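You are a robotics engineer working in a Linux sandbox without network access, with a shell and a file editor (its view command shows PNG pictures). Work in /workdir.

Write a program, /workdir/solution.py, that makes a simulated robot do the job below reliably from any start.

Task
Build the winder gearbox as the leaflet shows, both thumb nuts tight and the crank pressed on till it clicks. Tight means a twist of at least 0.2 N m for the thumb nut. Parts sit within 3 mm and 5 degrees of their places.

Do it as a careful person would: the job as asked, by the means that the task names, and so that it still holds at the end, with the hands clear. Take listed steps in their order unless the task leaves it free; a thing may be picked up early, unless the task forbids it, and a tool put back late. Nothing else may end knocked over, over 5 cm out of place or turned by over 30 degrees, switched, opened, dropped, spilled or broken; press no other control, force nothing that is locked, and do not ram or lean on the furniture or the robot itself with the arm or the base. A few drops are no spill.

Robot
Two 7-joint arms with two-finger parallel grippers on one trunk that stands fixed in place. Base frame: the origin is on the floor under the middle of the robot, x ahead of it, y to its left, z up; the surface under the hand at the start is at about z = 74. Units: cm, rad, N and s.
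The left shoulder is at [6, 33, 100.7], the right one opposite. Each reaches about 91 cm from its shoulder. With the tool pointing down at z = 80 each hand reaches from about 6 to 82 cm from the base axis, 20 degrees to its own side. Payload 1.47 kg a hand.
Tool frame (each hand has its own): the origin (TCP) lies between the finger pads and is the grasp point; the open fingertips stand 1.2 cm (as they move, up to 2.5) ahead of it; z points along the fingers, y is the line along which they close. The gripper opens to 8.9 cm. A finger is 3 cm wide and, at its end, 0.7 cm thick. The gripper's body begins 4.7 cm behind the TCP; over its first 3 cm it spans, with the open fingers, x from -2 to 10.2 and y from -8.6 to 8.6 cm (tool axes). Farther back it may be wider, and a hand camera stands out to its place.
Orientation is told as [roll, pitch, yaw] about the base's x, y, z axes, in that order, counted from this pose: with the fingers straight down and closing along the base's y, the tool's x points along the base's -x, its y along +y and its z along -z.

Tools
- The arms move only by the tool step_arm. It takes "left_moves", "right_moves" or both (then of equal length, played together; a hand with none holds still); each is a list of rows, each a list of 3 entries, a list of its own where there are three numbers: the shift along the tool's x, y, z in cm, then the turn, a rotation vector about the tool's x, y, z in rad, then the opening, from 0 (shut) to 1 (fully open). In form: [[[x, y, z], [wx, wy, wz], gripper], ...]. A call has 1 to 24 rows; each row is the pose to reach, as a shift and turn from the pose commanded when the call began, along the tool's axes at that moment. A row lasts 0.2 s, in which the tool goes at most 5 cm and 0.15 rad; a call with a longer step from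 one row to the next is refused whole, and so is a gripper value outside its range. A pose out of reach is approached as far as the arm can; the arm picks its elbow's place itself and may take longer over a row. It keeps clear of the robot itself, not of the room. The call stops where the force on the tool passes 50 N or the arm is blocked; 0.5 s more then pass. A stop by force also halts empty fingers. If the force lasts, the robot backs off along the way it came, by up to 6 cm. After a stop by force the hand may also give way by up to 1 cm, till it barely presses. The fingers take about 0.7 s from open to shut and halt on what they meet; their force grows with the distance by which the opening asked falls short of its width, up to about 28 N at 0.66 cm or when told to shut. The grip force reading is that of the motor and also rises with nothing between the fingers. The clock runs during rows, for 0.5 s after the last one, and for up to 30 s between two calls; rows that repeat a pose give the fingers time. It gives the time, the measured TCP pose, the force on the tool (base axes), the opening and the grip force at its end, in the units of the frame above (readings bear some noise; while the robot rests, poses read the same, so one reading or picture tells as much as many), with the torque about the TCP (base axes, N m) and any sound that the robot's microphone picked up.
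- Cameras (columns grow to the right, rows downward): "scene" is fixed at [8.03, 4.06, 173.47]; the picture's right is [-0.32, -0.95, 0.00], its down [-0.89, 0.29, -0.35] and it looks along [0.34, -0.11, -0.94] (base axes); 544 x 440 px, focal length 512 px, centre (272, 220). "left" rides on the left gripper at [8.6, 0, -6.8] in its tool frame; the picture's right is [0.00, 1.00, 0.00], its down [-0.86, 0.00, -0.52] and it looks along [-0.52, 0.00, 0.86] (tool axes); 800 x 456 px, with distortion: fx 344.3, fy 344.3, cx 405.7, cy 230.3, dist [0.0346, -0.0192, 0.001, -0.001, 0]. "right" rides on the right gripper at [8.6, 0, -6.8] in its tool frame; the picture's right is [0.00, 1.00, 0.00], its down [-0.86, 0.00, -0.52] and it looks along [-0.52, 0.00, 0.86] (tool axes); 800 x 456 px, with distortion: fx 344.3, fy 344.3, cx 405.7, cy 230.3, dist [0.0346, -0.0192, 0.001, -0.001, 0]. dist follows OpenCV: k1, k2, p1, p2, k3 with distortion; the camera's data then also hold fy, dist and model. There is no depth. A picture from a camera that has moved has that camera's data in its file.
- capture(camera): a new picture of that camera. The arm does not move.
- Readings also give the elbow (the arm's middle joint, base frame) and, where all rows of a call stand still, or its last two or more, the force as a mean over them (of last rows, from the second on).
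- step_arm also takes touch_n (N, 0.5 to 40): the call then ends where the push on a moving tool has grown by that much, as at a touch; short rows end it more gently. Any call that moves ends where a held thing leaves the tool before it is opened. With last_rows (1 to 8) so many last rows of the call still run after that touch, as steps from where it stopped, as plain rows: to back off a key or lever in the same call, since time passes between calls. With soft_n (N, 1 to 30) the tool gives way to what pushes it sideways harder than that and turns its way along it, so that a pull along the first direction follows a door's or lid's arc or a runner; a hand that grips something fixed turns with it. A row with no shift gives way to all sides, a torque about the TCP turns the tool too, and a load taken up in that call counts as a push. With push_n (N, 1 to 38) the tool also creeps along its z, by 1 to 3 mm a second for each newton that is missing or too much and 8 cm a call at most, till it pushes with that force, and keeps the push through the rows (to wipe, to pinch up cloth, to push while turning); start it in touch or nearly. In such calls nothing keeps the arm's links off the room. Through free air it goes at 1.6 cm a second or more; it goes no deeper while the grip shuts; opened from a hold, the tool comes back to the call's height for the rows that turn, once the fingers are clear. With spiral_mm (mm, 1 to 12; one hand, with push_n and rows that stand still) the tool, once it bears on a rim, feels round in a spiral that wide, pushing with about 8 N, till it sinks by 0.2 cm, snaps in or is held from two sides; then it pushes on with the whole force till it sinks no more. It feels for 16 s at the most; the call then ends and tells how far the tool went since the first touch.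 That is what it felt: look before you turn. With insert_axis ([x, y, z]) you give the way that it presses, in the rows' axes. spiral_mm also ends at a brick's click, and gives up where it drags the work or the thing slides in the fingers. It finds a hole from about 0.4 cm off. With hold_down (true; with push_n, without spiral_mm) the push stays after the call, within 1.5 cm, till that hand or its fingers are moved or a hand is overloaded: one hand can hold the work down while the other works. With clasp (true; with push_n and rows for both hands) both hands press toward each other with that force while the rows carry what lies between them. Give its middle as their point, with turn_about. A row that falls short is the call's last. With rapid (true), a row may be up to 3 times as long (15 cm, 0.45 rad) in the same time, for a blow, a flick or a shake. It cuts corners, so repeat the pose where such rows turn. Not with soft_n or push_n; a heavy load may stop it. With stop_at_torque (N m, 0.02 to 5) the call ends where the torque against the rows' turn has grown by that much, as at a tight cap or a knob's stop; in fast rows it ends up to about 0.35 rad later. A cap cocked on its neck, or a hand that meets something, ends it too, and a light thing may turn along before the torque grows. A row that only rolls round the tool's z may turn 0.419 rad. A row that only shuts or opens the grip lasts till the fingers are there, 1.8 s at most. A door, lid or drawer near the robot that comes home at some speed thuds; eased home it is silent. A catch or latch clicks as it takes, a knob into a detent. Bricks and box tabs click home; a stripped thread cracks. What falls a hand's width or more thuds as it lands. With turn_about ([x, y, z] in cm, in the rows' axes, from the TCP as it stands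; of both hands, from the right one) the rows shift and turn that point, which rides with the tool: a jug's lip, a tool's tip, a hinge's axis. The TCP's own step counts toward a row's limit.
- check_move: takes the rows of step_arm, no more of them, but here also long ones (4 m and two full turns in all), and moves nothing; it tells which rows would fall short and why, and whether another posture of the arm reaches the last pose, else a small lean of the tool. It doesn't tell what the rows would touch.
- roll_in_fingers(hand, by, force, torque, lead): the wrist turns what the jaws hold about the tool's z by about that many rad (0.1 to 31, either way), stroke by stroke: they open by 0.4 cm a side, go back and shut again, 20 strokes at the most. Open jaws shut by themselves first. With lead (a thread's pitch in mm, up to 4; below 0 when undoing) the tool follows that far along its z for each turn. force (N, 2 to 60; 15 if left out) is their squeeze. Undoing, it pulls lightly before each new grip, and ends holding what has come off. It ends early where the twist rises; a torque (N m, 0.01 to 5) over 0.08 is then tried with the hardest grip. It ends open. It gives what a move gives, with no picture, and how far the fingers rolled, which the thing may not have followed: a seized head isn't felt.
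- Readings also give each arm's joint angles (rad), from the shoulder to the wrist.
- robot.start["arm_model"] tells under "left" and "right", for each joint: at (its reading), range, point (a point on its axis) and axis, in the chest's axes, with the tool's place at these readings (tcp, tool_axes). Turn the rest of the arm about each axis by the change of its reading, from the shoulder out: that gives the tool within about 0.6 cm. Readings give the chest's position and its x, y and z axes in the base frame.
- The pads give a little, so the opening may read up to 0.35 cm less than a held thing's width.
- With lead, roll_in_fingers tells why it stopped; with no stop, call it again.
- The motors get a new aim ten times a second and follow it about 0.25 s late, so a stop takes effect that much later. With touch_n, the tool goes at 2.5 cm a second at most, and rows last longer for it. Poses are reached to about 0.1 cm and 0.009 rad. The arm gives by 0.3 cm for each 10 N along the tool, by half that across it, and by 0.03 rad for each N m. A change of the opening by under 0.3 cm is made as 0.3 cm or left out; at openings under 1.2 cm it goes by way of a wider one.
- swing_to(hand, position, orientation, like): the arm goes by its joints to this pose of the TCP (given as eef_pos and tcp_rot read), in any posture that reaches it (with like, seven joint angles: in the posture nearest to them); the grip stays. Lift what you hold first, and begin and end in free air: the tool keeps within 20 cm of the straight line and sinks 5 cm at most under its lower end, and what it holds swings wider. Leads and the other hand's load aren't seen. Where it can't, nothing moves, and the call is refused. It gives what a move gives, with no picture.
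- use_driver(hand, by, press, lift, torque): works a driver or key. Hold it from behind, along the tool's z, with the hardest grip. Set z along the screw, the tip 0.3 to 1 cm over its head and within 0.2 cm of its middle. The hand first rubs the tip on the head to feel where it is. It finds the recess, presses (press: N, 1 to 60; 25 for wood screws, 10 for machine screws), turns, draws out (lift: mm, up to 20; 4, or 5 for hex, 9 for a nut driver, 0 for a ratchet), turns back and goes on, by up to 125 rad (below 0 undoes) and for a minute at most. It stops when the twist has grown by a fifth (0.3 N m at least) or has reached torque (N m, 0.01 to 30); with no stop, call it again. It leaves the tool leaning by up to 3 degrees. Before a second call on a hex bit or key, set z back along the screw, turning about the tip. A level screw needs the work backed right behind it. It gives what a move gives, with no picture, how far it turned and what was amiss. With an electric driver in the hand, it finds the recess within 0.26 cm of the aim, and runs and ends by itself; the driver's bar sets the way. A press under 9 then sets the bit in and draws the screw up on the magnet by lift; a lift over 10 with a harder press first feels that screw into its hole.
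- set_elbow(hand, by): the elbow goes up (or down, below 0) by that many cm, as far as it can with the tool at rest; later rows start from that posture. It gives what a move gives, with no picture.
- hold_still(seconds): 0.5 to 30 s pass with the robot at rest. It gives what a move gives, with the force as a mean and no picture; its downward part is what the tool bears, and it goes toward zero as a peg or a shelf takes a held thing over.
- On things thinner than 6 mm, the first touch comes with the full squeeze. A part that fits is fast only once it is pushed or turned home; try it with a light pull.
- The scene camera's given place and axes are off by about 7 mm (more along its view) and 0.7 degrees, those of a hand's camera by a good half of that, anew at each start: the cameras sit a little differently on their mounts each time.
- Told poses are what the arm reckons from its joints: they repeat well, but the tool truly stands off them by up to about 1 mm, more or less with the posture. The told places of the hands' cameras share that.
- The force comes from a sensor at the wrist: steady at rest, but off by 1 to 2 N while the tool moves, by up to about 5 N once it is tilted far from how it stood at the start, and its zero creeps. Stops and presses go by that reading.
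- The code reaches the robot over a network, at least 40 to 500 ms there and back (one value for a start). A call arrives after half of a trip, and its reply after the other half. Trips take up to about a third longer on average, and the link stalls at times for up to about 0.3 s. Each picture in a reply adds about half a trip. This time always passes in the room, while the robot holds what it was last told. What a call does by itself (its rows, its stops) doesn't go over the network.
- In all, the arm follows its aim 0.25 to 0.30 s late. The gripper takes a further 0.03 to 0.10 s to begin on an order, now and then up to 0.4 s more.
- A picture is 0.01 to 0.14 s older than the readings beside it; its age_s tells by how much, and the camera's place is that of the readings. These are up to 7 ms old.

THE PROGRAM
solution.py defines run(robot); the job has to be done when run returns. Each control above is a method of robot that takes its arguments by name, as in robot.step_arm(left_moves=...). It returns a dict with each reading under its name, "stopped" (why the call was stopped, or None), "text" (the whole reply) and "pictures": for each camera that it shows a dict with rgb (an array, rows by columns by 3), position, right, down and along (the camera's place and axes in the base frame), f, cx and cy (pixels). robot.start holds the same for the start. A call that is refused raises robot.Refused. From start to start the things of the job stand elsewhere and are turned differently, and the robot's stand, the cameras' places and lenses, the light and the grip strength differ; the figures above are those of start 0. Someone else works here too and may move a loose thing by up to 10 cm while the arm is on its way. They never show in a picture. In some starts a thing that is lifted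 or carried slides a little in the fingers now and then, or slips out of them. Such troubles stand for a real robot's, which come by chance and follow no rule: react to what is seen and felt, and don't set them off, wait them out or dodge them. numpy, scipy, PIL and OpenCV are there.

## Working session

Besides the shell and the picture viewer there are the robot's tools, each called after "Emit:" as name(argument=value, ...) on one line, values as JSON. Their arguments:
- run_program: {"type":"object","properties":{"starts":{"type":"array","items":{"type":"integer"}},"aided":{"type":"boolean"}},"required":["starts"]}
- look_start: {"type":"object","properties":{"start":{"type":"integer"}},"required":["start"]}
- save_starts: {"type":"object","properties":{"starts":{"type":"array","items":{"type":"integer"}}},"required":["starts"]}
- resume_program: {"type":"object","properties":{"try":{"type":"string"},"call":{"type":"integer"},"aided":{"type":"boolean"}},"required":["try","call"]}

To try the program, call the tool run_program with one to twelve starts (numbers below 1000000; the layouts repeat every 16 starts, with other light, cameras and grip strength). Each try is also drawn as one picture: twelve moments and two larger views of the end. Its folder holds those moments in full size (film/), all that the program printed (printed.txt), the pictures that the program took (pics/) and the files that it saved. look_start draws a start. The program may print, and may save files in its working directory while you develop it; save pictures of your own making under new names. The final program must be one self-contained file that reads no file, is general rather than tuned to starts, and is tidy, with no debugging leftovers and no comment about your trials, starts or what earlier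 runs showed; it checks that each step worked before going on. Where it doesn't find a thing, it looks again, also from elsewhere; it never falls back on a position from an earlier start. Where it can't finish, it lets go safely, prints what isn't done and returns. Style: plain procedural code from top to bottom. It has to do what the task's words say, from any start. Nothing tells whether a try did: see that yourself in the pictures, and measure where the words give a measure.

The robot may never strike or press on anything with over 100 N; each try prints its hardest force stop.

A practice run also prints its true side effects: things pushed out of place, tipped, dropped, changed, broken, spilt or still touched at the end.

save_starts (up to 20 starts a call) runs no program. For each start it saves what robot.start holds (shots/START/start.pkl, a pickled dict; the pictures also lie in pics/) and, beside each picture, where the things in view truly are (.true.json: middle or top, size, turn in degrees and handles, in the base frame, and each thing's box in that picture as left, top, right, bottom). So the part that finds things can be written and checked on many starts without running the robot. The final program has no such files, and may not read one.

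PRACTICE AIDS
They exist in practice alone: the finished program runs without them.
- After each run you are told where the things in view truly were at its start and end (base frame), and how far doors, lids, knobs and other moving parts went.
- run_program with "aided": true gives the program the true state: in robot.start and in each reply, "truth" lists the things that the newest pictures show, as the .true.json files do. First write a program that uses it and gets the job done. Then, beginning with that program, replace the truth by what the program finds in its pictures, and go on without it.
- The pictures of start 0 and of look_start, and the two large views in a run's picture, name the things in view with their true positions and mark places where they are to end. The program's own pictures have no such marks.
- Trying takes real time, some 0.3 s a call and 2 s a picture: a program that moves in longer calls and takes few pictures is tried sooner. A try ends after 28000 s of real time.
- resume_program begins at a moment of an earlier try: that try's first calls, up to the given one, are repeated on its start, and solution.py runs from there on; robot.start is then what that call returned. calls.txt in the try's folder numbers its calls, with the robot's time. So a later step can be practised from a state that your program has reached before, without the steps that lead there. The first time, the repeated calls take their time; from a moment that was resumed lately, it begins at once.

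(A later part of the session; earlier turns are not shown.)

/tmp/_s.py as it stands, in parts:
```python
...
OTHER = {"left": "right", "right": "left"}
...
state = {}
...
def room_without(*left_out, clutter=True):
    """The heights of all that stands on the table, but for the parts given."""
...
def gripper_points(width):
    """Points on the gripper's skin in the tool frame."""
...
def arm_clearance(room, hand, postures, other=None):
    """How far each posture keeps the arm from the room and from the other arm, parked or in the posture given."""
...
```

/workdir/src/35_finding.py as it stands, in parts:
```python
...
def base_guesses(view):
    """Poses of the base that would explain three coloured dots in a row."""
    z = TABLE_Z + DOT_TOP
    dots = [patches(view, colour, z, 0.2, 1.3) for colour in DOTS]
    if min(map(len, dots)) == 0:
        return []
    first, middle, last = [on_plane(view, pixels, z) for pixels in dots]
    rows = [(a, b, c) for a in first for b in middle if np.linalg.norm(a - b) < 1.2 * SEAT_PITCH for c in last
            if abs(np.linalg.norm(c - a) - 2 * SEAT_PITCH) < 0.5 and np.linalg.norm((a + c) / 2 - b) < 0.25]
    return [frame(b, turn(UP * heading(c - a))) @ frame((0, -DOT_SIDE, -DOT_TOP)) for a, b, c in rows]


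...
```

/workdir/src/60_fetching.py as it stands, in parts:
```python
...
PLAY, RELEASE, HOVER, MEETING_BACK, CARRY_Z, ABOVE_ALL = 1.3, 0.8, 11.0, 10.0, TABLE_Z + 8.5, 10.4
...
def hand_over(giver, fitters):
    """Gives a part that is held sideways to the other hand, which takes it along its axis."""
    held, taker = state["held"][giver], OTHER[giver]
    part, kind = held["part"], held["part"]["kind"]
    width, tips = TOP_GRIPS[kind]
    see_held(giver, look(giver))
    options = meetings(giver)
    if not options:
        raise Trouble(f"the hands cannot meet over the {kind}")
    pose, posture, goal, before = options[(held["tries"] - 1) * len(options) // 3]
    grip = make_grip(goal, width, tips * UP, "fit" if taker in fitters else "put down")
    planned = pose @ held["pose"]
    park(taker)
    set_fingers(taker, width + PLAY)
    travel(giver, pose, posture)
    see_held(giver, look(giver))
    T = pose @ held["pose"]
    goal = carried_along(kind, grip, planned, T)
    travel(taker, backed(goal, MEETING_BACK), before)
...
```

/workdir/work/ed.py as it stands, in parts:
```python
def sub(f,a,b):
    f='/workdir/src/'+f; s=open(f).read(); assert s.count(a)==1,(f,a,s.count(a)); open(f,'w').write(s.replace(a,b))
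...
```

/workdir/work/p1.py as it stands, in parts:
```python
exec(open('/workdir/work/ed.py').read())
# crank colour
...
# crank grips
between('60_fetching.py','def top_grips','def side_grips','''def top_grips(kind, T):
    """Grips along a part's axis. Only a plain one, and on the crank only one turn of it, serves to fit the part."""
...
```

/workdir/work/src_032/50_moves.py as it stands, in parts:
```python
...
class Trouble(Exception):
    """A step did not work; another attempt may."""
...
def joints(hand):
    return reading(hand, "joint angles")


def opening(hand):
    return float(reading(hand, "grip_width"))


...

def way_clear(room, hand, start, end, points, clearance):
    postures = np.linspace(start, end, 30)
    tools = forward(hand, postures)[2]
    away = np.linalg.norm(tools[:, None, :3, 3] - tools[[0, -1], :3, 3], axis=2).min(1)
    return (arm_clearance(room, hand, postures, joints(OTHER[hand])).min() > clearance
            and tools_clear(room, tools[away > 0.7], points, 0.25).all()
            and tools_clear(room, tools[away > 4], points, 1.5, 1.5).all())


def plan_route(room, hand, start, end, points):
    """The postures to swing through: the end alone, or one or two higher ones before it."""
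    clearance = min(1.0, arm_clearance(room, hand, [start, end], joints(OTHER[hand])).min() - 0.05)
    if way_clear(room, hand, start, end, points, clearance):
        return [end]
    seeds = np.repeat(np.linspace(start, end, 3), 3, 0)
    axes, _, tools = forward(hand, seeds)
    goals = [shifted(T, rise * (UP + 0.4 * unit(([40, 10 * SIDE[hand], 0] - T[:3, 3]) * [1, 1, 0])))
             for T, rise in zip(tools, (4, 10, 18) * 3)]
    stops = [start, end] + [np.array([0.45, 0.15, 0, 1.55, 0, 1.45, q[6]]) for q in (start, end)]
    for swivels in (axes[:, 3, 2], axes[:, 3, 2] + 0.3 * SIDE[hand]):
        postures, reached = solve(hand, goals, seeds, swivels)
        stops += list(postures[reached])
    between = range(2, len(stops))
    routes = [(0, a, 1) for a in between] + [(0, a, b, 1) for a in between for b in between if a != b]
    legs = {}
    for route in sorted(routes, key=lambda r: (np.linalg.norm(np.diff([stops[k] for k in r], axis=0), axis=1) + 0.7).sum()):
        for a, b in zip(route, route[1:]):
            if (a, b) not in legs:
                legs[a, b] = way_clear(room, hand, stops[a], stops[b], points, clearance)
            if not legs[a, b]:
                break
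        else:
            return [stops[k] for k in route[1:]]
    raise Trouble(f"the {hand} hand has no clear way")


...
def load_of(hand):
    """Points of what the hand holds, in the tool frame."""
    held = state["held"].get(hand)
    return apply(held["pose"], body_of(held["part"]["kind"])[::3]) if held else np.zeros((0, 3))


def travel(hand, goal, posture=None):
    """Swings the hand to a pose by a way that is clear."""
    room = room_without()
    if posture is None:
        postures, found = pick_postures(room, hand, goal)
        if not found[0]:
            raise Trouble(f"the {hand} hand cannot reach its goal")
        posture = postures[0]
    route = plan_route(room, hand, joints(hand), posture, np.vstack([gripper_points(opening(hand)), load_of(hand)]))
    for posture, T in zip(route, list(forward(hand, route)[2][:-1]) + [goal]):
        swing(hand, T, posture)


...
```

```bash
cd /workdir && cat > work/p2.py <<'EOF'
exec(open('/workdir/work/ed.py').read())
sub('50_moves.py','def way_clear(room, hand, start, end, points, clearance):','def way_clear(room, hand, start, end, points, other, clearance):')
sub('50_moves.py','(arm_clearance(room, hand, postures, joints(OTHER[hand])).min() > clearance','(arm_clearance(room, hand, postures, other).min() > clearance')
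sub('50_moves.py','''def plan_route(room, hand, start, end, points):
    """The postures to swing through: the end alone, or one or two higher ones before it."""
    clearance = min(1.0, arm_clearance(room, hand, [start, end], joints(OTHER[hand])).min() - 0.05)
    if way_clear(room, hand, start, end, points, clearance):''','''def plan_route(room, hand, start, end, points, other):
    """The postures to swing through, with the other arm in the posture given: the end alone, or one or two
    higher ones before it; none if there is no clear way."""
    clearance = min(1.0, arm_clearance(room, hand, [start, end], other).min() - 0.05)
    if way_clear(room, hand, start, end, points, other, clearance):''')
sub('50_moves.py','stops[a], stops[b], points, clearance)','stops[a], stops[b], points, other, clearance)')
sub('50_moves.py','''    raise Trouble(f"the {hand} hand has no clear way")
''','''    return []
''')
sub('50_moves.py','''    route = plan_route(room, hand, joints(hand), posture, np.vstack([gripper_points(opening(hand)), load_of(hand)]))
''','''    points = np.vstack([gripper_points(opening(hand)), load_of(hand)])
    route = plan_route(room, hand, joints(hand), posture, points, joints(OTHER[hand]))
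    if not route:
        raise Trouble(f"the {hand} hand has no clear way")
''')
sub('60_fetching.py','''    if not options:
        raise Trouble(f"the hands cannot meet over the {kind}")
    pose, posture, goal, before = options[(held["tries"] - 1) * len(options) // 3]
''','''    for pose, posture, goal, before in options[(held["tries"] - 1) * len(options) // 3:][:8]:
        if plan_route(room_without(), taker, state["parked"][taker], before, gripper_points(width + PLAY), posture):
            break
    else:
        raise Trouble(f"the hands cannot meet over the {kind}")
''')
EOF
python work/p2.py; work/rs.sh e9 none 0 15
```

```text
(no output)
```

Emit:
run_program(starts=[47,63,49,50,52,53,56,58,62,76,70,71])

```text
start 47: the program ran to its end; ended at 1117 s after 562 calls; force stops 0; side effects: none; picture: runs/037_start47/film.png
truly, at the start (base frame, cm): crank gear middle [43.3, 9.5, 77.9], turned 83.0 degrees; double gear middle [55.5, 29.0, 77.0], turned 178.0 degrees; spool pinion middle [75.5, 29.1, 77.0], turned -167.0 degrees; ball bearing middle [55.5, -30.6, 74.4], turned 5.0 degrees; ball bearing middle [57.1, -23.3, 74.4], turned -119.0 degrees; ball bearing middle [60.3, -43.0, 74.4], turned -72.0 degrees; ball bearing middle [50.7, -17.6, 74.4], turned -57.0 degrees; ball bearing middle [74.4, -43.0, 74.4], turned -124.0 degrees; ball bearing middle [63.2, -30.3, 74.4], turned -130.0 degrees; bearing plate middle [52.9, 15.2, 74.4], turned -90.0 degrees; spacer tube middle [84.8, 15.4, 76.0], turned -95.0 degrees; spacer tube middle [73.3, 2.5, 76.0], turned 38.0 degrees; thumb nut middle [55.3, -40.8, 74.6], turned -15.0 degrees; thumb nut middle [70.0, -33.7, 74.6], turned 0.0 degrees; crank middle [51.1, -6.0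, 74.9], turned 74.0 degrees; gear holder middle [64.3, 17.9, 74.7], turned -90.0 degrees
truly, at the end (base frame, cm): crank gear middle [63.5, -3.3, 79.3], turned 113.0 degrees; double gear middle [63.5, -6.9, 78.3], turned 15.0 degrees; spool pinion middle [63.5, -10.5, 78.3], turned -121.0 degrees; ball bearing middle [63.5, -10.5, 80.8], turned -174.0 degrees; ball bearing middle [63.5, -6.9, 80.8], turned -73.0 degrees; ball bearing middle [63.5, -10.5, 75.9], turned -75.0 degrees; ball bearing middle [63.5, -3.3, 80.8], turned 56.0 degrees; ball bearing middle [63.5, -3.3, 75.9], turned -137.0 degrees; bearing plate middle [63.5, -6.9, 80.4], turned -90.0 degrees; spacer tube middle [63.5, 1.3, 78.0], turned 180.0 degrees; spacer tube middle [63.5, -15.1, 78.0], turned 111.0 degrees; thumb nut middle [63.5, 1.3, 81.5], turned -53.0 degrees; thumb nut middle [63.5, -15.1, 81.5], turned -175.0 degrees; crank middle [63.5, -5.3, 84.3], turned -89.0 degrees; brown mailer right inner wall middle [54.5, 44.8, 74.1], turned to 0.0 degrees (shut 90.0, open 0.0); brown mailer right wall top middle [54.5, 48.0, 74.1], turned to 0.0 degrees (shut 90.0, open 0.0)
truly, parts that move: brown mailer right front ear turns from 90 (shut) to 0 (open) degrees: -0 at the start, -0 to -0 on the way, -0 at the end; brown mailer right inner wall turns from 90 (shut) to 0 (open) degrees: 0 at the start, 0 to 0 on the way, 0 at the end; brown mailer right wall top turns from 90 (shut) to 0 (open) degrees: 0 at the start, 0 to 0 on the way, 0 at the end
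The gearbox is built: both thumb nuts are tight and the crank has clicked.

start 63: the program ran to its end; ended at 1037 s after 505 calls; force stops 0; side effects: none; picture: runs/037_start63/film.png
truly, at the start (base frame, cm): crank gear middle [43.3, 9.5, 77.9], turned 83.0 degrees; double gear middle [55.5, 29.0, 77.0], turned 178.0 degrees; spool pinion middle [75.5, 29.1, 77.0], turned -167.0 degrees; ball bearing middle [55.5, -30.6, 74.4], turned 5.0 degrees; ball bearing middle [57.1, -23.3, 74.4], turned -119.0 degrees; ball bearing middle [60.3, -43.0, 74.4], turned -72.0 degrees; ball bearing middle [50.7, -17.6, 74.4], turned -57.0 degrees; ball bearing middle [74.4, -43.0, 74.4], turned -124.0 degrees; ball bearing middle [63.2, -30.3, 74.4], turned -130.0 degrees; bearing plate middle [52.9, 15.2, 74.4], turned -90.0 degrees; spacer tube middle [84.8, 15.4, 76.0], turned -95.0 degrees; spacer tube middle [73.3, 2.5, 76.0], turned 38.0 degrees; thumb nut middle [55.3, -40.8, 74.6], turned -15.0 degrees; thumb nut middle [70.0, -33.7, 74.6], turned 0.0 degrees; crank middle [51.1, -6.0, 74.9], turned 74.0 degrees; gear holder middle [64.3, 17.9, 74.7], turned -90.0 degrees
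truly, at the end (base frame, cm): crank gear middle [63.5, -3.4, 79.3], turned -65.0 degrees; double gear middle [63.5, -7.0, 78.3], turned -172.0 degrees; spool pinion middle [63.5, -10.6, 78.3], turned -106.0 degrees; ball bearing middle [63.5, -10.7, 80.8], turned -172.0 degrees; ball bearing middle [63.5, -7.0, 80.8], turned 63.0 degrees; ball bearing middle [63.5, -10.6, 75.9], turned -75.0 degrees; ball bearing middle [63.5, -3.4, 80.8], turned 49.0 degrees; ball bearing middle [63.5, -3.4, 75.9], turned 44.0 degrees; bearing plate middle [63.5, -7.0, 80.4], turned -90.0 degrees; spacer tube middle [63.5, 1.2, 78.0], turned 40.0 degrees; spacer tube middle [63.5, -15.2, 78.0], turned 83.0 degrees; thumb nut middle [63.5, 1.2, 81.5], turned -55.0 degrees; thumb nut middle [63.5, -15.2, 81.5], turned -8.0 degrees; crank middle [63.6, -5.5, 84.3], turned -89.0 degrees; red bracket middle [59.0, 36.2, 75.0], turned -98.0 degrees
truly, parts that move: brown mailer right front ear turns from 90 (shut) to 0 (open) degrees: -0 at the start, -0 to -0 on the way, -0 at the end; brown mailer right inner wall turns from 90 (shut) to 0 (open) degrees: 0 at the start, 0 to 0 on the way, 0 at the end
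The gearbox is built: both thumb nuts are tight and the crank has clicked.

start 49: the program ran to its end; ended at 1036 s after 465 calls; force stops 0; side effects: none; picture: runs/037_start49/film.png
truly, at the start (base frame, cm): crank gear middle [65.0, 17.5, 77.9], turned -100.0 degrees; double gear middle [62.1, 9.5, 77.4], turned -85.0 degrees; spool pinion middle [74.2, 16.7, 77.0], turned -128.0 degrees; ball bearing middle [45.7, -17.9, 74.4], turned 39.0 degrees; ball bearing middle [70.8, -26.0, 74.4], turned -157.0 degrees; ball bearing middle [52.4, -37.7, 74.4], turned 42.0 degrees; ball bearing middle [48.5, -30.1, 74.4], turned 154.0 degrees; ball bearing middle [50.0, -23.6, 74.4], turned 113.0 degrees; ball bearing middle [44.3, -38.8, 74.4], turned 11.0 degrees; bearing plate middle [47.7, 10.0, 74.4], turned -91.0 degrees; spacer tube middle [37.2, -11.1, 76.0], turned 61.0 degrees; spacer tube middle [67.5, -2.8, 76.0], turned -121.0 degrees; thumb nut middle [38.3, -20.3, 74.6], turned -43.0 degrees; thumb nut middle [62.4, -47.0, 74.6], turned -131.0 degrees; crank middle [46.8, -6.4, 74.9], turned -98.0 degrees; gear holder middle [58.2, 16.9, 74.7], turned -85.0 degrees
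truly, at the end (base frame, cm): crank gear middle [58.5, -8.4, 79.3], turned 100.0 degrees; double gear middle [58.5, -12.0, 78.3], turned -53.0 degrees; spool pinion middle [58.5, -15.7, 78.3], turned -73.0 degrees; ball bearing middle [58.5, -15.6, 75.9], turned 18.0 degrees; ball bearing middle [58.6, -8.4, 75.9], turned 13.0 degrees; ball bearing middle [58.5, -12.0, 80.8], turned 55.0 degrees; ball bearing middle [58.5, -15.7, 80.8], turned -44.0 degrees; ball bearing middle [58.6, -8.4, 80.8], turned -165.0 degrees; bearing plate middle [58.5, -12.0, 80.4], turned -90.0 degrees; spacer tube middle [58.5, -20.2, 78.0], turned 16.0 degrees; spacer tube middle [58.5, -3.9, 78.0], turned 50.0 degrees; thumb nut middle [58.5, -20.2, 81.5], turned -159.0 degrees; thumb nut middle [58.5, -3.8, 81.5], turned -25.0 degrees; crank middle [58.6, -10.5, 84.3], turned -90.0 degrees; brown mailer right inner wall middle [49.5, 39.9, 74.1], turned to 0.0 degrees (shut 90.0, open 0.0); brown mailer right wall top middle [49.5, 43.0, 74.1], turned to 0.0 degrees (shut 90.0, open 0.0)
truly, parts that move: brown mailer right front ear turns from 90 (shut) to 0 (open) degrees: -0 at the start, -0 to -0 on the way, -0 at the end; brown mailer right inner wall turns from 90 (shut) to 0 (open) degrees: 0 at the start, 0 to 0 on the way, 0 at the end; brown mailer right wall top turns from 90 (shut) to 0 (open) degrees: 0 at the start, 0 to 0 on the way, 0 at the end
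The gearbox is built: both thumb nuts are tight and the crank has clicked.

start 50: the program ran to its end; ended at 997 s after 495 calls; force stops 0; side effects: none; picture: runs/037_start50/film.png
truly, at the start (base frame, cm): crank gear middle [67.2, -0.9, 77.9], turned 98.0 degrees; double gear middle [39.1, -11.7, 77.0], turned -70.0 degrees; spool pinion middle [77.5, 14.6, 77.0], turned 176.0 degrees; ball bearing middle [71.8, -43.0, 74.4], turned 95.0 degrees; ball bearing middle [59.4, -53.5, 74.4], turned -38.0 degrees; ball bearing middle [56.8, -43.2, 74.4], turned 177.0 degrees; ball bearing middle [47.9, -54.1, 74.4], turned 16.0 degrees; ball bearing middle [46.7, -42.1, 74.4], turned -46.0 degrees; ball bearing middle [66.7, -23.2, 74.4], turned -157.0 degrees; bearing plate middle [48.7, 3.4, 74.4], turned -90.0 degrees; spacer tube middle [67.8, -17.2, 76.0], turned -149.0 degrees; spacer tube middle [69.3, 14.0, 76.0], turned -86.0 degrees; thumb nut middle [38.2, -22.5, 74.6], turned 168.0 degrees; thumb nut middle [55.4, -35.6, 74.6], turned -93.0 degrees; crank middle [40.8, -2.2, 74.9], turned 53.0 degrees; gear holder middle [59.3, 7.9, 74.7], turned -90.0 degrees
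truly, at the end (base frame, cm): crank gear middle [58.6, -13.4, 79.3], turned -95.0 degrees; double gear middle [58.6, -16.9, 78.3], turned -111.0 degrees; spool pinion middle [58.5, -20.6, 78.3], turned -139.0 degrees; ball bearing middle [58.5, -20.6, 80.8], turned -85.0 degrees; ball bearing middle [58.6, -16.9, 80.8], turned -35.0 degrees; ball bearing middle [58.6, -13.3, 80.8], turned -7.0 degrees; ball bearing middle [58.6, -13.4, 75.9], turned 134.0 degrees; ball bearing middle [58.5, -20.6, 75.9], turned 131.0 degrees; bearing plate middle [58.6, -16.9, 80.4], turned -90.0 degrees; spacer tube middle [58.5, -25.1, 78.0], turned 14.0 degrees; spacer tube middle [58.6, -8.8, 78.0], turned 107.0 degrees; thumb nut middle [58.6, -8.7, 81.5], turned 67.0 degrees; thumb nut middle [58.5, -25.1, 81.5], turned 71.0 degrees; crank middle [58.6, -15.4, 84.3], turned -90.0 degrees; red bracket middle [54.0, 26.2, 75.0], turned -98.0 degrees; gearbox base middle [58.5, -16.9, 77.8], turned -90.0 degrees
truly, parts that move: brown mailer right front ear turns from 90 (shut) to 0 (open) degrees: -0 at the start, -0 to -0 on the way, -0 at the end; brown mailer right inner wall turns from 90 (shut) to 0 (open) degrees: 0 at the start, 0 to 0 on the way, 0 at the end
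The gearbox is built: both thumb nuts are tight and the crank has clicked.

start 52: the program ran to its end; ended at 1053 s after 446 calls; force stops 0; side effects: none; picture: runs/037_start52/film.png
truly, at the start (base frame, cm): crank gear middle [62.0, 14.6, 76.1], turned 140.0 degrees; double gear middle [73.6, 12.1, 77.0], turned -76.0 degrees; spool pinion middle [66.9, 7.2, 77.0], turned 89.0 degrees; ball bearing middle [65.5, -13.0, 74.4], turned 169.0 degrees; ball bearing middle [34.3, -27.8, 74.4], turned -41.0 degrees; ball bearing middle [36.6, -12.7, 74.4], turned 129.0 degrees; ball bearing middle [58.6, -41.1, 74.4], turned 175.0 degrees; ball bearing middle [61.9, -33.0, 74.4], turned -70.0 degrees; ball bearing middle [41.4, -31.7, 74.4], turned -123.0 degrees; bearing plate middle [36.5, 6.7, 74.4], turned -100.0 degrees; spacer tube middle [45.2, -12.1, 76.0], turned 37.0 degrees; spacer tube middle [61.6, -22.1, 76.0], turned -55.0 degrees; thumb nut middle [38.6, -49.8, 74.6], turned -175.0 degrees; thumb nut middle [49.8, -37.0, 74.6], turned 139.0 degrees; crank middle [68.5, -1.7, 74.9], turned -79.0 degrees; gear holder middle [49.9, 9.3, 74.7], turned -84.0 degrees
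truly, at the end (base frame, cm): crank gear middle [53.4, -13.5, 79.3], turned -68.0 degrees; double gear middle [53.4, -17.1, 78.3], turned -105.0 degrees; spool pinion middle [53.4, -20.7, 78.3], turned 177.0 degrees; ball bearing middle [53.4, -20.7, 75.9], turned 120.0 degrees; ball bearing middle [53.4, -17.1, 80.8], turned -25.0 degrees; ball bearing middle [53.4, -13.5, 80.8], turned 15.0 degrees; ball bearing middle [53.4, -13.5, 75.9], turned 127.0 degrees; ball bearing middle [53.4, -20.7, 80.8], turned 25.0 degrees; bearing plate middle [53.4, -17.1, 80.4], turned -90.0 degrees; spacer tube middle [53.5, -8.9, 78.0], turned -144.0 degrees; spacer tube middle [53.4, -25.3, 78.0], turned 50.0 degrees; thumb nut middle [53.4, -8.9, 81.5], turned -152.0 degrees; thumb nut middle [53.3, -25.3, 81.5], turned -51.0 degrees; crank middle [53.4, -15.6, 84.3], turned -90.0 degrees; brown mailer right front ear middle [35.6, 41.8, 74.1], turned to -0.0 degrees (shut 90.0, open 0.0); brown mailer right outer wall middle [44.5, 41.2, 74.1], turned to 0.0 degrees (shut 90.0, open 0.0)
truly, parts that move: brown mailer right front ear turns from 90 (shut) to 0 (open) degrees: -0 at the start, -0 to -0 on the way, -0 at the end; brown mailer right outer wall turns from 90 (shut) to 0 (open) degrees: 0 at the start, 0 to 0 on the way, 0 at the end; brown mailer back wall turns from 90 (shut) to 0 (open) degrees: -0 at the start, -0 to -0 on the way, -0 at the end; brown mailer right wall top turns from 90 (shut) to 0 (open) degrees: 0 at the start, 0 to 0 on the way, 0 at the end; brown mailer right lid wing turns from 90 (shut) to 0 (open) degrees: 0 at the start, 0 to 0 on the way, 0 at the end
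The gearbox is built: both thumb nuts are tight and the crank has clicked.

start 53: the program ran to its end; ended at 900 s after 423 calls; force stops 0; side effects: none; picture: runs/037_start53/film.png
truly, at the start (base frame, cm): crank gear middle [34.6, 20.6, 77.9], turned -79.0 degrees; double gear middle [58.7, 6.6, 76.8], turned -150.0 degrees; spool pinion middle [35.9, 12.4, 77.0], turned 145.0 degrees; ball bearing middle [62.1, -25.2, 74.4], turned 37.0 degrees; ball bearing middle [51.8, -37.5, 74.4], turned 50.0 degrees; ball bearing middle [49.7, -24.2, 74.4], turned 71.0 degrees; ball bearing middle [41.3, -24.4, 74.4], turned 99.0 degrees; ball bearing middle [37.0, -16.6, 74.4], turned -90.0 degrees; ball bearing middle [44.8, -33.3, 74.4], turned -71.0 degrees; bearing plate middle [32.3, -4.2, 74.4], turned -119.0 degrees; spacer tube middle [55.0, 35.9, 76.0], turned -6.0 degrees; spacer tube middle [56.8, 31.6, 76.0], turned 164.0 degrees; thumb nut middle [62.2, -18.1, 74.6], turned -109.0 degrees; thumb nut middle [41.2, -39.6, 74.6], turned -153.0 degrees; crank middle [49.3, 11.5, 75.2], turned 17.0 degrees; gear holder middle [51.9, 16.9, 74.7], turned -75.0 degrees
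truly, at the end (base frame, cm): crank gear middle [48.6, -3.4, 79.3], turned -46.0 degrees; double gear middle [48.6, -7.0, 78.3], turned -149.0 degrees; spool pinion middle [48.5, -10.7, 78.4], turned -158.0 degrees; ball bearing middle [48.5, -10.7, 80.8], turned -163.0 degrees; ball bearing middle [48.6, -3.4, 80.8], turned 74.0 degrees; ball bearing middle [48.5, -7.1, 75.9], turned 43.0 degrees; ball bearing middle [48.5, -3.4, 75.9], turned -166.0 degrees; ball bearing middle [48.5, -10.7, 75.9], turned -32.0 degrees; ball bearing middle [48.5, -7.0, 80.8], turned 36.0 degrees; bearing plate middle [48.5, -7.0, 80.4], turned -91.0 degrees; spacer tube middle [48.6, 1.2, 78.0], turned 174.0 degrees; spacer tube middle [48.4, -15.2, 78.0], turned -16.0 degrees; thumb nut middle [48.4, -15.2, 81.5], turned 42.0 degrees; thumb nut middle [48.6, 1.2, 81.5], turned 165.0 degrees; crank middle [48.6, -5.4, 84.3], turned -90.0 degrees; brown mailer right inner wall middle [39.5, 44.8, 74.1], turned to 0.0 degrees (shut 90.0, open 0.0)
truly, parts that move: brown mailer right inner wall turns from 90 (shut) to 0 (open) degrees: 0 at the start, 0 to 0 on the way, 0 at the end
The gearbox is built: both thumb nuts are tight and the crank has clicked.

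start 56: the program ran to its end; ended at 979 s after 412 calls; force stops 0; side effects: none; picture: runs/037_start56/film.png
truly, at the start (base frame, cm): crank gear middle [54.8, 21.2, 78.3], turned -86.0 degrees; double gear middle [55.4, 8.7, 77.3], turned -28.0 degrees; spool pinion middle [67.4, 3.9, 77.0], turned 162.0 degrees; ball bearing middle [49.9, -7.1, 74.4], turned 20.0 degrees; ball bearing middle [62.1, -22.3, 74.4], turned -162.0 degrees; ball bearing middle [60.6, -39.6, 74.4], turned -33.0 degrees; ball bearing middle [67.6, -11.8, 74.4], turned 144.0 degrees; ball bearing middle [44.1, -13.1, 74.4], turned 52.0 degrees; ball bearing middle [54.7, -22.8, 74.4], turned -39.0 degrees; bearing plate middle [42.5, 3.0, 74.4], turned 90.0 degrees; spacer tube middle [70.5, 26.1, 76.0], turned -91.0 degrees; spacer tube middle [46.7, 18.7, 76.0], turned -55.0 degrees; thumb nut middle [37.9, -19.0, 74.6], turned -150.0 degrees; thumb nut middle [61.0, -28.6, 74.6], turned 12.0 degrees; crank middle [66.7, 31.3, 74.9], turned 0.0 degrees; gear holder middle [59.2, 17.9, 74.7], turned -90.0 degrees
truly, at the end (base frame, cm): crank gear middle [58.5, -3.3, 79.3], turned 105.0 degrees; double gear middle [58.5, -6.9, 78.3], turned -2.0 degrees; spool pinion middle [58.5, -10.5, 78.3], turned -178.0 degrees; ball bearing middle [58.5, -10.5, 80.8], turned 5.0 degrees; ball bearing middle [58.5, -3.3, 80.8], turned 166.0 degrees; ball bearing middle [58.5, -10.5, 75.9], turned -78.0 degrees; ball bearing middle [58.5, -3.3, 75.9], turned -165.0 degrees; ball bearing middle [58.5, -6.9, 80.8], turned -43.0 degrees; bearing plate middle [58.5, -6.9, 80.4], turned 90.0 degrees; spacer tube middle [58.5, 1.4, 78.0], turned 89.0 degrees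; spacer tube middle [58.5, -15.1, 78.0], turned 65.0 degrees; thumb nut middle [58.5, 1.3, 81.5], turned 133.0 degrees; thumb nut middle [58.5, -15.1, 81.5], turned -178.0 degrees; crank middle [58.6, -5.3, 84.3], turned -89.0 degrees; brown mailer right inner wall middle [49.5, 44.9, 74.1], turned to 0.0 degrees (shut 90.0, open 0.0); brown mailer right wall top middle [49.5, 48.0, 74.1], turned to 0.0 degrees (shut 90.0, open 0.0)
truly, parts that move: brown mailer right front ear turns from 90 (shut) to 0 (open) degrees: -0 at the start, -0 to -0 on the way, -0 at the end; brown mailer right inner wall turns from 90 (shut) to 0 (open) degrees: 0 at the start, 0 to 0 on the way, 0 at the end; brown mailer right wall top turns from 90 (shut) to 0 (open) degrees: 0 at the start, 0 to 0 on the way, 0 at the end; brown mailer right back ear turns from 90 (shut) to 0 (open) degrees: 0 at the start, 0 to 0 on the way, 0 at the end
The gearbox is built: both thumb nuts are tight and the crank has clicked.

start 58: the program ran to its end; ended at 949 s after 454 calls; force stops 0; side effects: none; picture: runs/037_start58/film.png
truly, at the start (base frame, cm): crank gear middle [38.9, -10.6, 77.9], turned 113.0 degrees; double gear middle [72.7, 19.9, 77.0], turned 35.0 degrees; spool pinion middle [64.7, 32.5, 77.0], turned -71.0 degrees; ball bearing middle [74.7, -34.0, 74.4], turned 9.0 degrees; ball bearing middle [38.6, -33.2, 74.4], turned 154.0 degrees; ball bearing middle [68.0, -34.1, 74.4], turned -160.0 degrees; ball bearing middle [61.7, 2.7, 74.4], turned 162.0 degrees; ball bearing middle [58.7, -39.2, 74.4], turned -123.0 degrees; ball bearing middle [57.7, -26.4, 74.4], turned 141.0 degrees; bearing plate middle [38.8, 24.1, 74.4], turned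 -46.0 degrees; spacer tube middle [66.4, 20.8, 76.0], turned 49.0 degrees; spacer tube middle [34.3, 0.3, 76.0], turned 153.0 degrees; thumb nut middle [63.1, -9.8, 74.6], turned 150.0 degrees; thumb nut middle [47.1, -22.9, 74.6], turned 64.0 degrees; crank middle [53.7, 22.5, 75.2], turned -108.0 degrees; gear holder middle [54.5, 18.7, 74.7], turned -87.0 degrees
truly, at the end (base frame, cm): crank gear middle [53.5, -3.3, 79.3], turned -6.0 degrees; double gear middle [53.5, -6.9, 78.3], turned 43.0 degrees; spool pinion middle [53.4, -10.6, 78.3], turned -60.0 degrees; ball bearing middle [53.5, -3.3, 80.8], turned -61.0 degrees; ball bearing middle [53.5, -3.3, 75.9], turned 4.0 degrees; ball bearing middle [53.4, -10.6, 80.8], turned 14.0 degrees; ball bearing middle [53.4, -10.6, 75.9], turned 88.0 degrees; ball bearing middle [53.5, -6.9, 80.8], turned -92.0 degrees; bearing plate middle [53.5, -6.9, 80.4], turned -90.0 degrees; spacer tube middle [53.5, 1.3, 78.0], turned -114.0 degrees; spacer tube middle [53.4, -15.1, 78.0], turned 18.0 degrees; thumb nut middle [53.4, -15.1, 81.5], turned 6.0 degrees; thumb nut middle [53.5, 1.3, 81.5], turned -50.0 degrees; crank middle [53.5, -5.4, 84.3], turned -90.0 degrees; brown mailer right inner wall middle [44.5, 44.8, 74.1], turned to 0.0 degrees (shut 90.0, open 0.0); red bracket middle [49.0, 36.2, 75.0], turned -98.0 degrees
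truly, parts that move: brown mailer right front ear turns from 90 (shut) to 0 (open) degrees: -0 at the start, -0 to -0 on the way, -0 at the end; brown mailer right inner wall turns from 90 (shut) to 0 (open) degrees: 0 at the start, 0 to 0 on the way, 0 at the end; brown mailer right wall top turns from 90 (shut) to 0 (open) degrees: 0 at the start, 0 to 0 on the way, 0 at the end
The gearbox is built: both thumb nuts are tight and the crank has clicked.

start 62: the program ran to its end; ended at 905 s after 410 calls; force stops 0; side effects: none; picture: runs/037_start62/film.png
truly, at the start (base frame, cm): crank gear middle [34.9, 20.2, 77.9], turned 19.0 degrees; double gear middle [66.6, 19.0, 77.0], turned 167.0 degrees; spool pinion middle [54.0, 6.8, 77.3], turned -35.0 degrees; ball bearing middle [41.0, -13.7, 74.4], turned -53.0 degrees; ball bearing middle [61.5, -42.9, 74.4], turned -19.0 degrees; ball bearing middle [43.4, -20.3, 74.4], turned 82.0 degrees; ball bearing middle [42.7, -53.9, 74.4], turned -137.0 degrees; ball bearing middle [59.0, -33.6, 74.4], turned 5.0 degrees; ball bearing middle [47.0, -38.5, 74.4], turned 100.0 degrees; bearing plate middle [42.4, 1.9, 74.4], turned -90.0 degrees; spacer tube middle [46.5, 18.1, 76.0], turned 121.0 degrees; spacer tube middle [61.3, -13.1, 76.0], turned 138.0 degrees; thumb nut middle [44.5, -30.1, 74.6], turned 21.0 degrees; thumb nut middle [34.5, -35.4, 74.6], turned -33.0 degrees; crank middle [34.8, -6.7, 74.9], turned 64.0 degrees; gear holder middle [55.4, 8.2, 74.7], turned -94.0 degrees
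truly, at the end (base frame, cm): crank gear middle [53.4, -13.4, 79.3], turned -136.0 degrees; double gear middle [53.4, -17.0, 78.3], turned -178.0 degrees; spool pinion middle [53.4, -20.6, 78.3], turned 113.0 degrees; ball bearing middle [53.4, -17.0, 80.8], turned -10.0 degrees; ball bearing middle [53.4, -20.6, 75.9], turned 74.0 degrees; ball bearing middle [53.4, -13.4, 80.8], turned -130.0 degrees; ball bearing middle [53.4, -13.4, 75.9], turned -164.0 degrees; ball bearing middle [53.4, -20.6, 80.8], turned -79.0 degrees; bearing plate middle [53.4, -17.0, 80.4], turned -90.0 degrees; spacer tube middle [53.4, -8.8, 78.0], turned -29.0 degrees; spacer tube middle [53.4, -25.2, 78.0], turned -117.0 degrees; thumb nut middle [53.4, -25.2, 81.5], turned -169.0 degrees; thumb nut middle [53.4, -8.8, 81.5], turned -114.0 degrees; crank middle [53.4, -15.5, 84.3], turned -90.0 degrees; brown mailer right front ear middle [35.6, 41.8, 74.1], turned to -0.0 degrees (shut 90.0, open 0.0); brown mailer right outer wall middle [44.5, 41.3, 74.1], turned to 0.0 degrees (shut 90.0, open 0.0)
truly, parts that move: brown mailer right front ear turns from 90 (shut) to 0 (open) degrees: -0 at the start, -0 to -0 on the way, -0 at the end; brown mailer right outer wall turns from 90 (shut) to 0 (open) degrees: 0 at the start, 0 to 0 on the way, 0 at the end; brown mailer right inner wall turns from 90 (shut) to 0 (open) degrees: 0 at the start, 0 to 0 on the way, 0 at the end
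The gearbox is built: both thumb nuts are tight and the crank has clicked.

start 76: the program ran to its end; ended at 1066 s after 460 calls; force stops 0; side effects: none; picture: runs/037_start76/film.png
truly, at the start (base frame, cm): crank gear middle [66.9, 24.3, 78.2], turned -58.0 degrees; double gear middle [72.5, 12.1, 77.0], turned -38.0 degrees; spool pinion middle [73.5, -5.5, 77.0], turned 124.0 degrees; ball bearing middle [54.7, -6.2, 74.4], turned 158.0 degrees; ball bearing middle [66.0, -28.8, 74.4], turned 16.0 degrees; ball bearing middle [53.0, -35.2, 74.4], turned -122.0 degrees; ball bearing middle [74.6, 2.6, 74.4], turned -164.0 degrees; ball bearing middle [73.9, -30.5, 74.4], turned -63.0 degrees; ball bearing middle [74.6, -16.9, 74.4], turned 90.0 degrees; bearing plate middle [53.7, 19.9, 74.4], turned 93.0 degrees; spacer tube middle [59.8, 24.3, 76.3], turned -107.0 degrees; spacer tube middle [73.2, 23.6, 76.0], turned 117.0 degrees; thumb nut middle [43.5, -22.8, 74.6], turned -153.0 degrees; thumb nut middle [55.7, -23.5, 74.6], turned -145.0 degrees; crank middle [45.4, 13.6, 74.9], turned 24.0 degrees; gear holder middle [64.0, 20.9, 74.7], turned -94.0 degrees
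truly, at the end (base frame, cm): crank gear middle [63.6, -3.3, 79.3], turned 143.0 degrees; double gear middle [63.7, -6.9, 78.3], turned -14.0 degrees; spool pinion middle [63.7, -10.5, 78.3], turned -59.0 degrees; ball bearing middle [63.7, -10.6, 75.9], turned 104.0 degrees; ball bearing middle [63.6, -3.4, 75.9], turned -165.0 degrees; ball bearing middle [63.7, -6.9, 80.8], turned -107.0 degrees; ball bearing middle [63.6, -3.3, 80.8], turned 112.0 degrees; ball bearing middle [63.7, -10.5, 80.8], turned 113.0 degrees; bearing plate middle [63.7, -6.9, 80.4], turned 90.0 degrees; spacer tube middle [63.7, -15.1, 78.0], turned 29.0 degrees; spacer tube middle [63.6, 1.2, 78.0], turned -51.0 degrees; thumb nut middle [63.6, 1.3, 81.5], turned 124.0 degrees; thumb nut middle [63.7, -15.1, 81.5], turned 11.0 degrees; crank middle [63.7, -5.3, 84.3], turned -89.0 degrees; brown mailer right inner wall middle [54.5, 44.8, 74.1], turned to 0.0 degrees (shut 90.0, open 0.0); brown mailer right wall top middle [54.5, 48.0, 74.1], turned to 0.0 degrees (shut 90.0, open 0.0)
truly, parts that move: brown mailer right front ear turns from 90 (shut) to 0 (open) degrees: -0 at the start, -0 to -0 on the way, -0 at the end; brown mailer right inner wall turns from 90 (shut) to 0 (open) degrees: 0 at the start, 0 to 0 on the way, 0 at the end; brown mailer right wall top turns from 90 (shut) to 0 (open) degrees: 0 at the start, 0 to 0 on the way, 0 at the end
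The gearbox is built: both thumb nuts are tight and the crank has clicked.

start 70: the program ran to its end; ended at 1073 s after 521 calls; force stops 0; side effects: none; picture: runs/037_start70/film.png
truly, at the start (base frame, cm): crank gear middle [66.5, 11.5, 78.2], turned -142.0 degrees; double gear middle [54.3, 21.6, 77.0], turned -13.0 degrees; spool pinion middle [88.9, 18.1, 77.0], turned -157.0 degrees; ball bearing middle [64.9, -34.5, 74.4], turned -46.0 degrees; ball bearing middle [58.1, -36.4, 74.4], turned 11.0 degrees; ball bearing middle [76.7, -39.7, 74.4], turned -104.0 degrees; ball bearing middle [58.1, 2.2, 74.4], turned -178.0 degrees; ball bearing middle [79.8, -5.3, 74.4], turned 157.0 degrees; ball bearing middle [79.8, -24.0, 74.4], turned 28.0 degrees; bearing plate middle [51.8, -13.1, 74.4], turned 125.0 degrees; spacer tube middle [52.3, 1.4, 76.0], turned -48.0 degrees; spacer tube middle [66.6, 30.9, 76.0], turned -179.0 degrees; thumb nut middle [61.9, -26.6, 74.6], turned -167.0 degrees; thumb nut middle [79.4, -15.9, 74.6], turned -9.0 degrees; crank middle [54.8, 12.2, 74.9], turned 147.0 degrees; gear holder middle [70.0, 16.4, 74.7], turned -98.0 degrees
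truly, at the end (base frame, cm): crank gear middle [68.5, -3.4, 79.3], turned 144.0 degrees; double gear middle [68.5, -7.0, 78.3], turned -82.0 degrees; spool pinion middle [68.5, -10.6, 78.3], turned -101.0 degrees; ball bearing middle [68.5, -3.4, 75.9], turned -165.0 degrees; ball bearing middle [68.5, -3.4, 80.8], turned 45.0 degrees; ball bearing middle [68.5, -10.6, 75.9], turned 135.0 degrees; ball bearing middle [68.5, -10.6, 80.8], turned -171.0 degrees; ball bearing middle [68.5, -7.0, 80.8], turned -32.0 degrees; bearing plate middle [68.5, -6.9, 80.4], turned 90.0 degrees; spacer tube middle [68.4, -15.2, 78.0], turned 101.0 degrees; spacer tube middle [68.5, 1.2, 78.0], turned 1.0 degrees; thumb nut middle [68.4, -15.2, 81.5], turned 1.0 degrees; thumb nut middle [68.5, 1.2, 81.5], turned -7.0 degrees; crank middle [68.5, -5.4, 84.3], turned -90.0 degrees; brown mailer right front ear middle [50.6, 51.8, 74.1], turned to -0.0 degrees (shut 90.0, open 0.0); brown mailer right inner wall middle [59.5, 44.9, 74.1], turned to 0.0 degrees (shut 90.0, open 0.0)
truly, parts that move: brown mailer right front ear turns from 90 (shut) to 0 (open) degrees: -0 at the start, -0 to -0 on the way, -0 at the end; brown mailer right inner wall turns from 90 (shut) to 0 (open) degrees: 0 at the start, 0 to 0 on the way, 0 at the end
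The gearbox is built: both thumb nuts are tight and the crank has clicked.

start 71: the program ran to its end; ended at 1402 s after 625 calls; force stops 0; side effects: none; picture: runs/037_start71/film.png
truly, at the start (base frame, cm): crank gear middle [76.3, 16.9, 78.2], turned 136.0 degrees; double gear middle [53.7, -8.3, 77.0], turned -172.0 degrees; spool pinion middle [78.8, -5.6, 77.0], turned 74.0 degrees; ball bearing middle [63.9, -29.2, 74.4], turned 156.0 degrees; ball bearing middle [89.2, -37.8, 74.4], turned -65.0 degrees; ball bearing middle [60.4, -3.9, 74.4], turned -88.0 degrees; ball bearing middle [70.6, -28.9, 74.4], turned -172.0 degrees; ball bearing middle [65.7, -46.1, 74.4], turned -73.0 degrees; ball bearing middle [79.4, -11.4, 74.4], turned 44.0 degrees; bearing plate middle [56.4, 18.3, 74.4], turned -129.0 degrees; spacer tube middle [57.0, -27.7, 76.0], turned 21.0 degrees; spacer tube middle [68.8, 13.1, 76.3], turned 155.0 degrees; thumb nut middle [72.1, -47.2, 74.6], turned 169.0 degrees; thumb nut middle [72.1, -34.1, 74.6], turned 95.0 degrees; crank middle [53.4, 4.2, 74.9], turned 63.0 degrees; gearbox base middle [68.5, -12.0, 77.8], turned -90.0 degrees
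truly, at the end (base frame, cm): crank gear middle [68.4, -8.3, 79.3], turned 86.0 degrees; double gear middle [68.5, -11.9, 78.3], turned 162.0 degrees; spool pinion middle [68.4, -15.5, 78.4], turned -28.0 degrees; ball bearing middle [68.4, -8.3, 75.9], turned -15.0 degrees; ball bearing middle [68.4, -8.3, 80.8], turned 167.0 degrees; ball bearing middle [68.5, -15.5, 75.9], turned 15.0 degrees; ball bearing middle [68.4, -15.5, 80.8], turned -44.0 degrees; ball bearing middle [68.5, -11.9, 80.8], turned 76.0 degrees; bearing plate middle [68.4, -11.9, 80.4], turned -90.0 degrees; spacer tube middle [68.4, -20.2, 78.0], turned 21.0 degrees; spacer tube middle [68.4, -3.7, 78.0], turned 95.0 degrees; thumb nut middle [68.4, -3.7, 81.5], turned 179.0 degrees; thumb nut middle [68.4, -20.1, 81.5], turned -94.0 degrees; crank middle [68.4, -10.4, 84.3], turned -89.0 degrees; brown mailer right inner wall middle [59.5, 39.9, 74.1], turned to 0.0 degrees (shut 90.0, open 0.0); red bracket middle [64.0, 31.2, 75.0], turned -98.0 degrees
truly, parts that move: brown mailer right front ear turns from 90 (shut) to 0 (open) degrees: -0 at the start, -0 to -0 on the way, -0 at the end; brown mailer right inner wall turns from 90 (shut) to 0 (open) degrees: 0 at the start, 0 to 0 on the way, 0 at the end
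The gearbox is built: both thumb nuts are tight and the crank has clicked.
```

```bash
cd /workdir; ls; ls src; wc -l src/*; for d in runs/037_*; do echo $d; grep -E "^>> Tr|^>> While|CPU|CRASH" $d/log.txt | uniq -c; done
```

```text
pics
runs
shots
solution.py
src
start0
work
10_geometry.py
20_shapes.py
30_views.py
35_finding.py
40_arm.py
45_room.py
50_moves.py
55_survey.py
60_fetching.py
70_fitting.py
   96 src/10_geometry.py
  109 src/20_shapes.py
  240 src/30_views.py
  245 src/35_finding.py
   86 src/40_arm.py
   90 src/45_room.py
  205 src/50_moves.py
  218 src/55_survey.py
  417 src/60_fetching.py
  307 src/70_fitting.py
 2013 total
runs/037_start47
      1 >> Trouble: the bearing is not where it was.
      1 >> Trouble: the spacer has slipped out of the fingers.
      2 >> Trouble: the bearing has slipped out of the fingers.
      1 CPU 73.245616244
runs/037_start49
      1 >> Trouble: the spacer has slipped out of the fingers.
      1 CPU 60.51113059
runs/037_start50
      1 CPU 51.944583303
runs/037_start52
      1 CPU 50.600179986
runs/037_start53
      1 >> Trouble: the crank gear is not where it was.
      1 CPU 51.481644228
runs/037_start56
      1 >> Trouble: the bearing is not where it was.
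      1 CPU 45.408770771
runs/037_start58
      1 >> Trouble: the bearing has slipped out of the fingers.
      1 >> Trouble: the fingers met something at the crank.
      1 CPU 46.002220386
runs/037_start62
      1 CPU 47.104693295
runs/037_start63
      1 >> Trouble: the fingers met 0.0 cm where the thumb nut has 2.7.
      1 >> Trouble: the thumb nut is not where it was.
      1 CPU 56.736451349
runs/037_start70
      1 CPU 73.670228834
runs/037_start71
      1 CPU 127.697999582
runs/037_start76
      1 CPU 62.771060319
```

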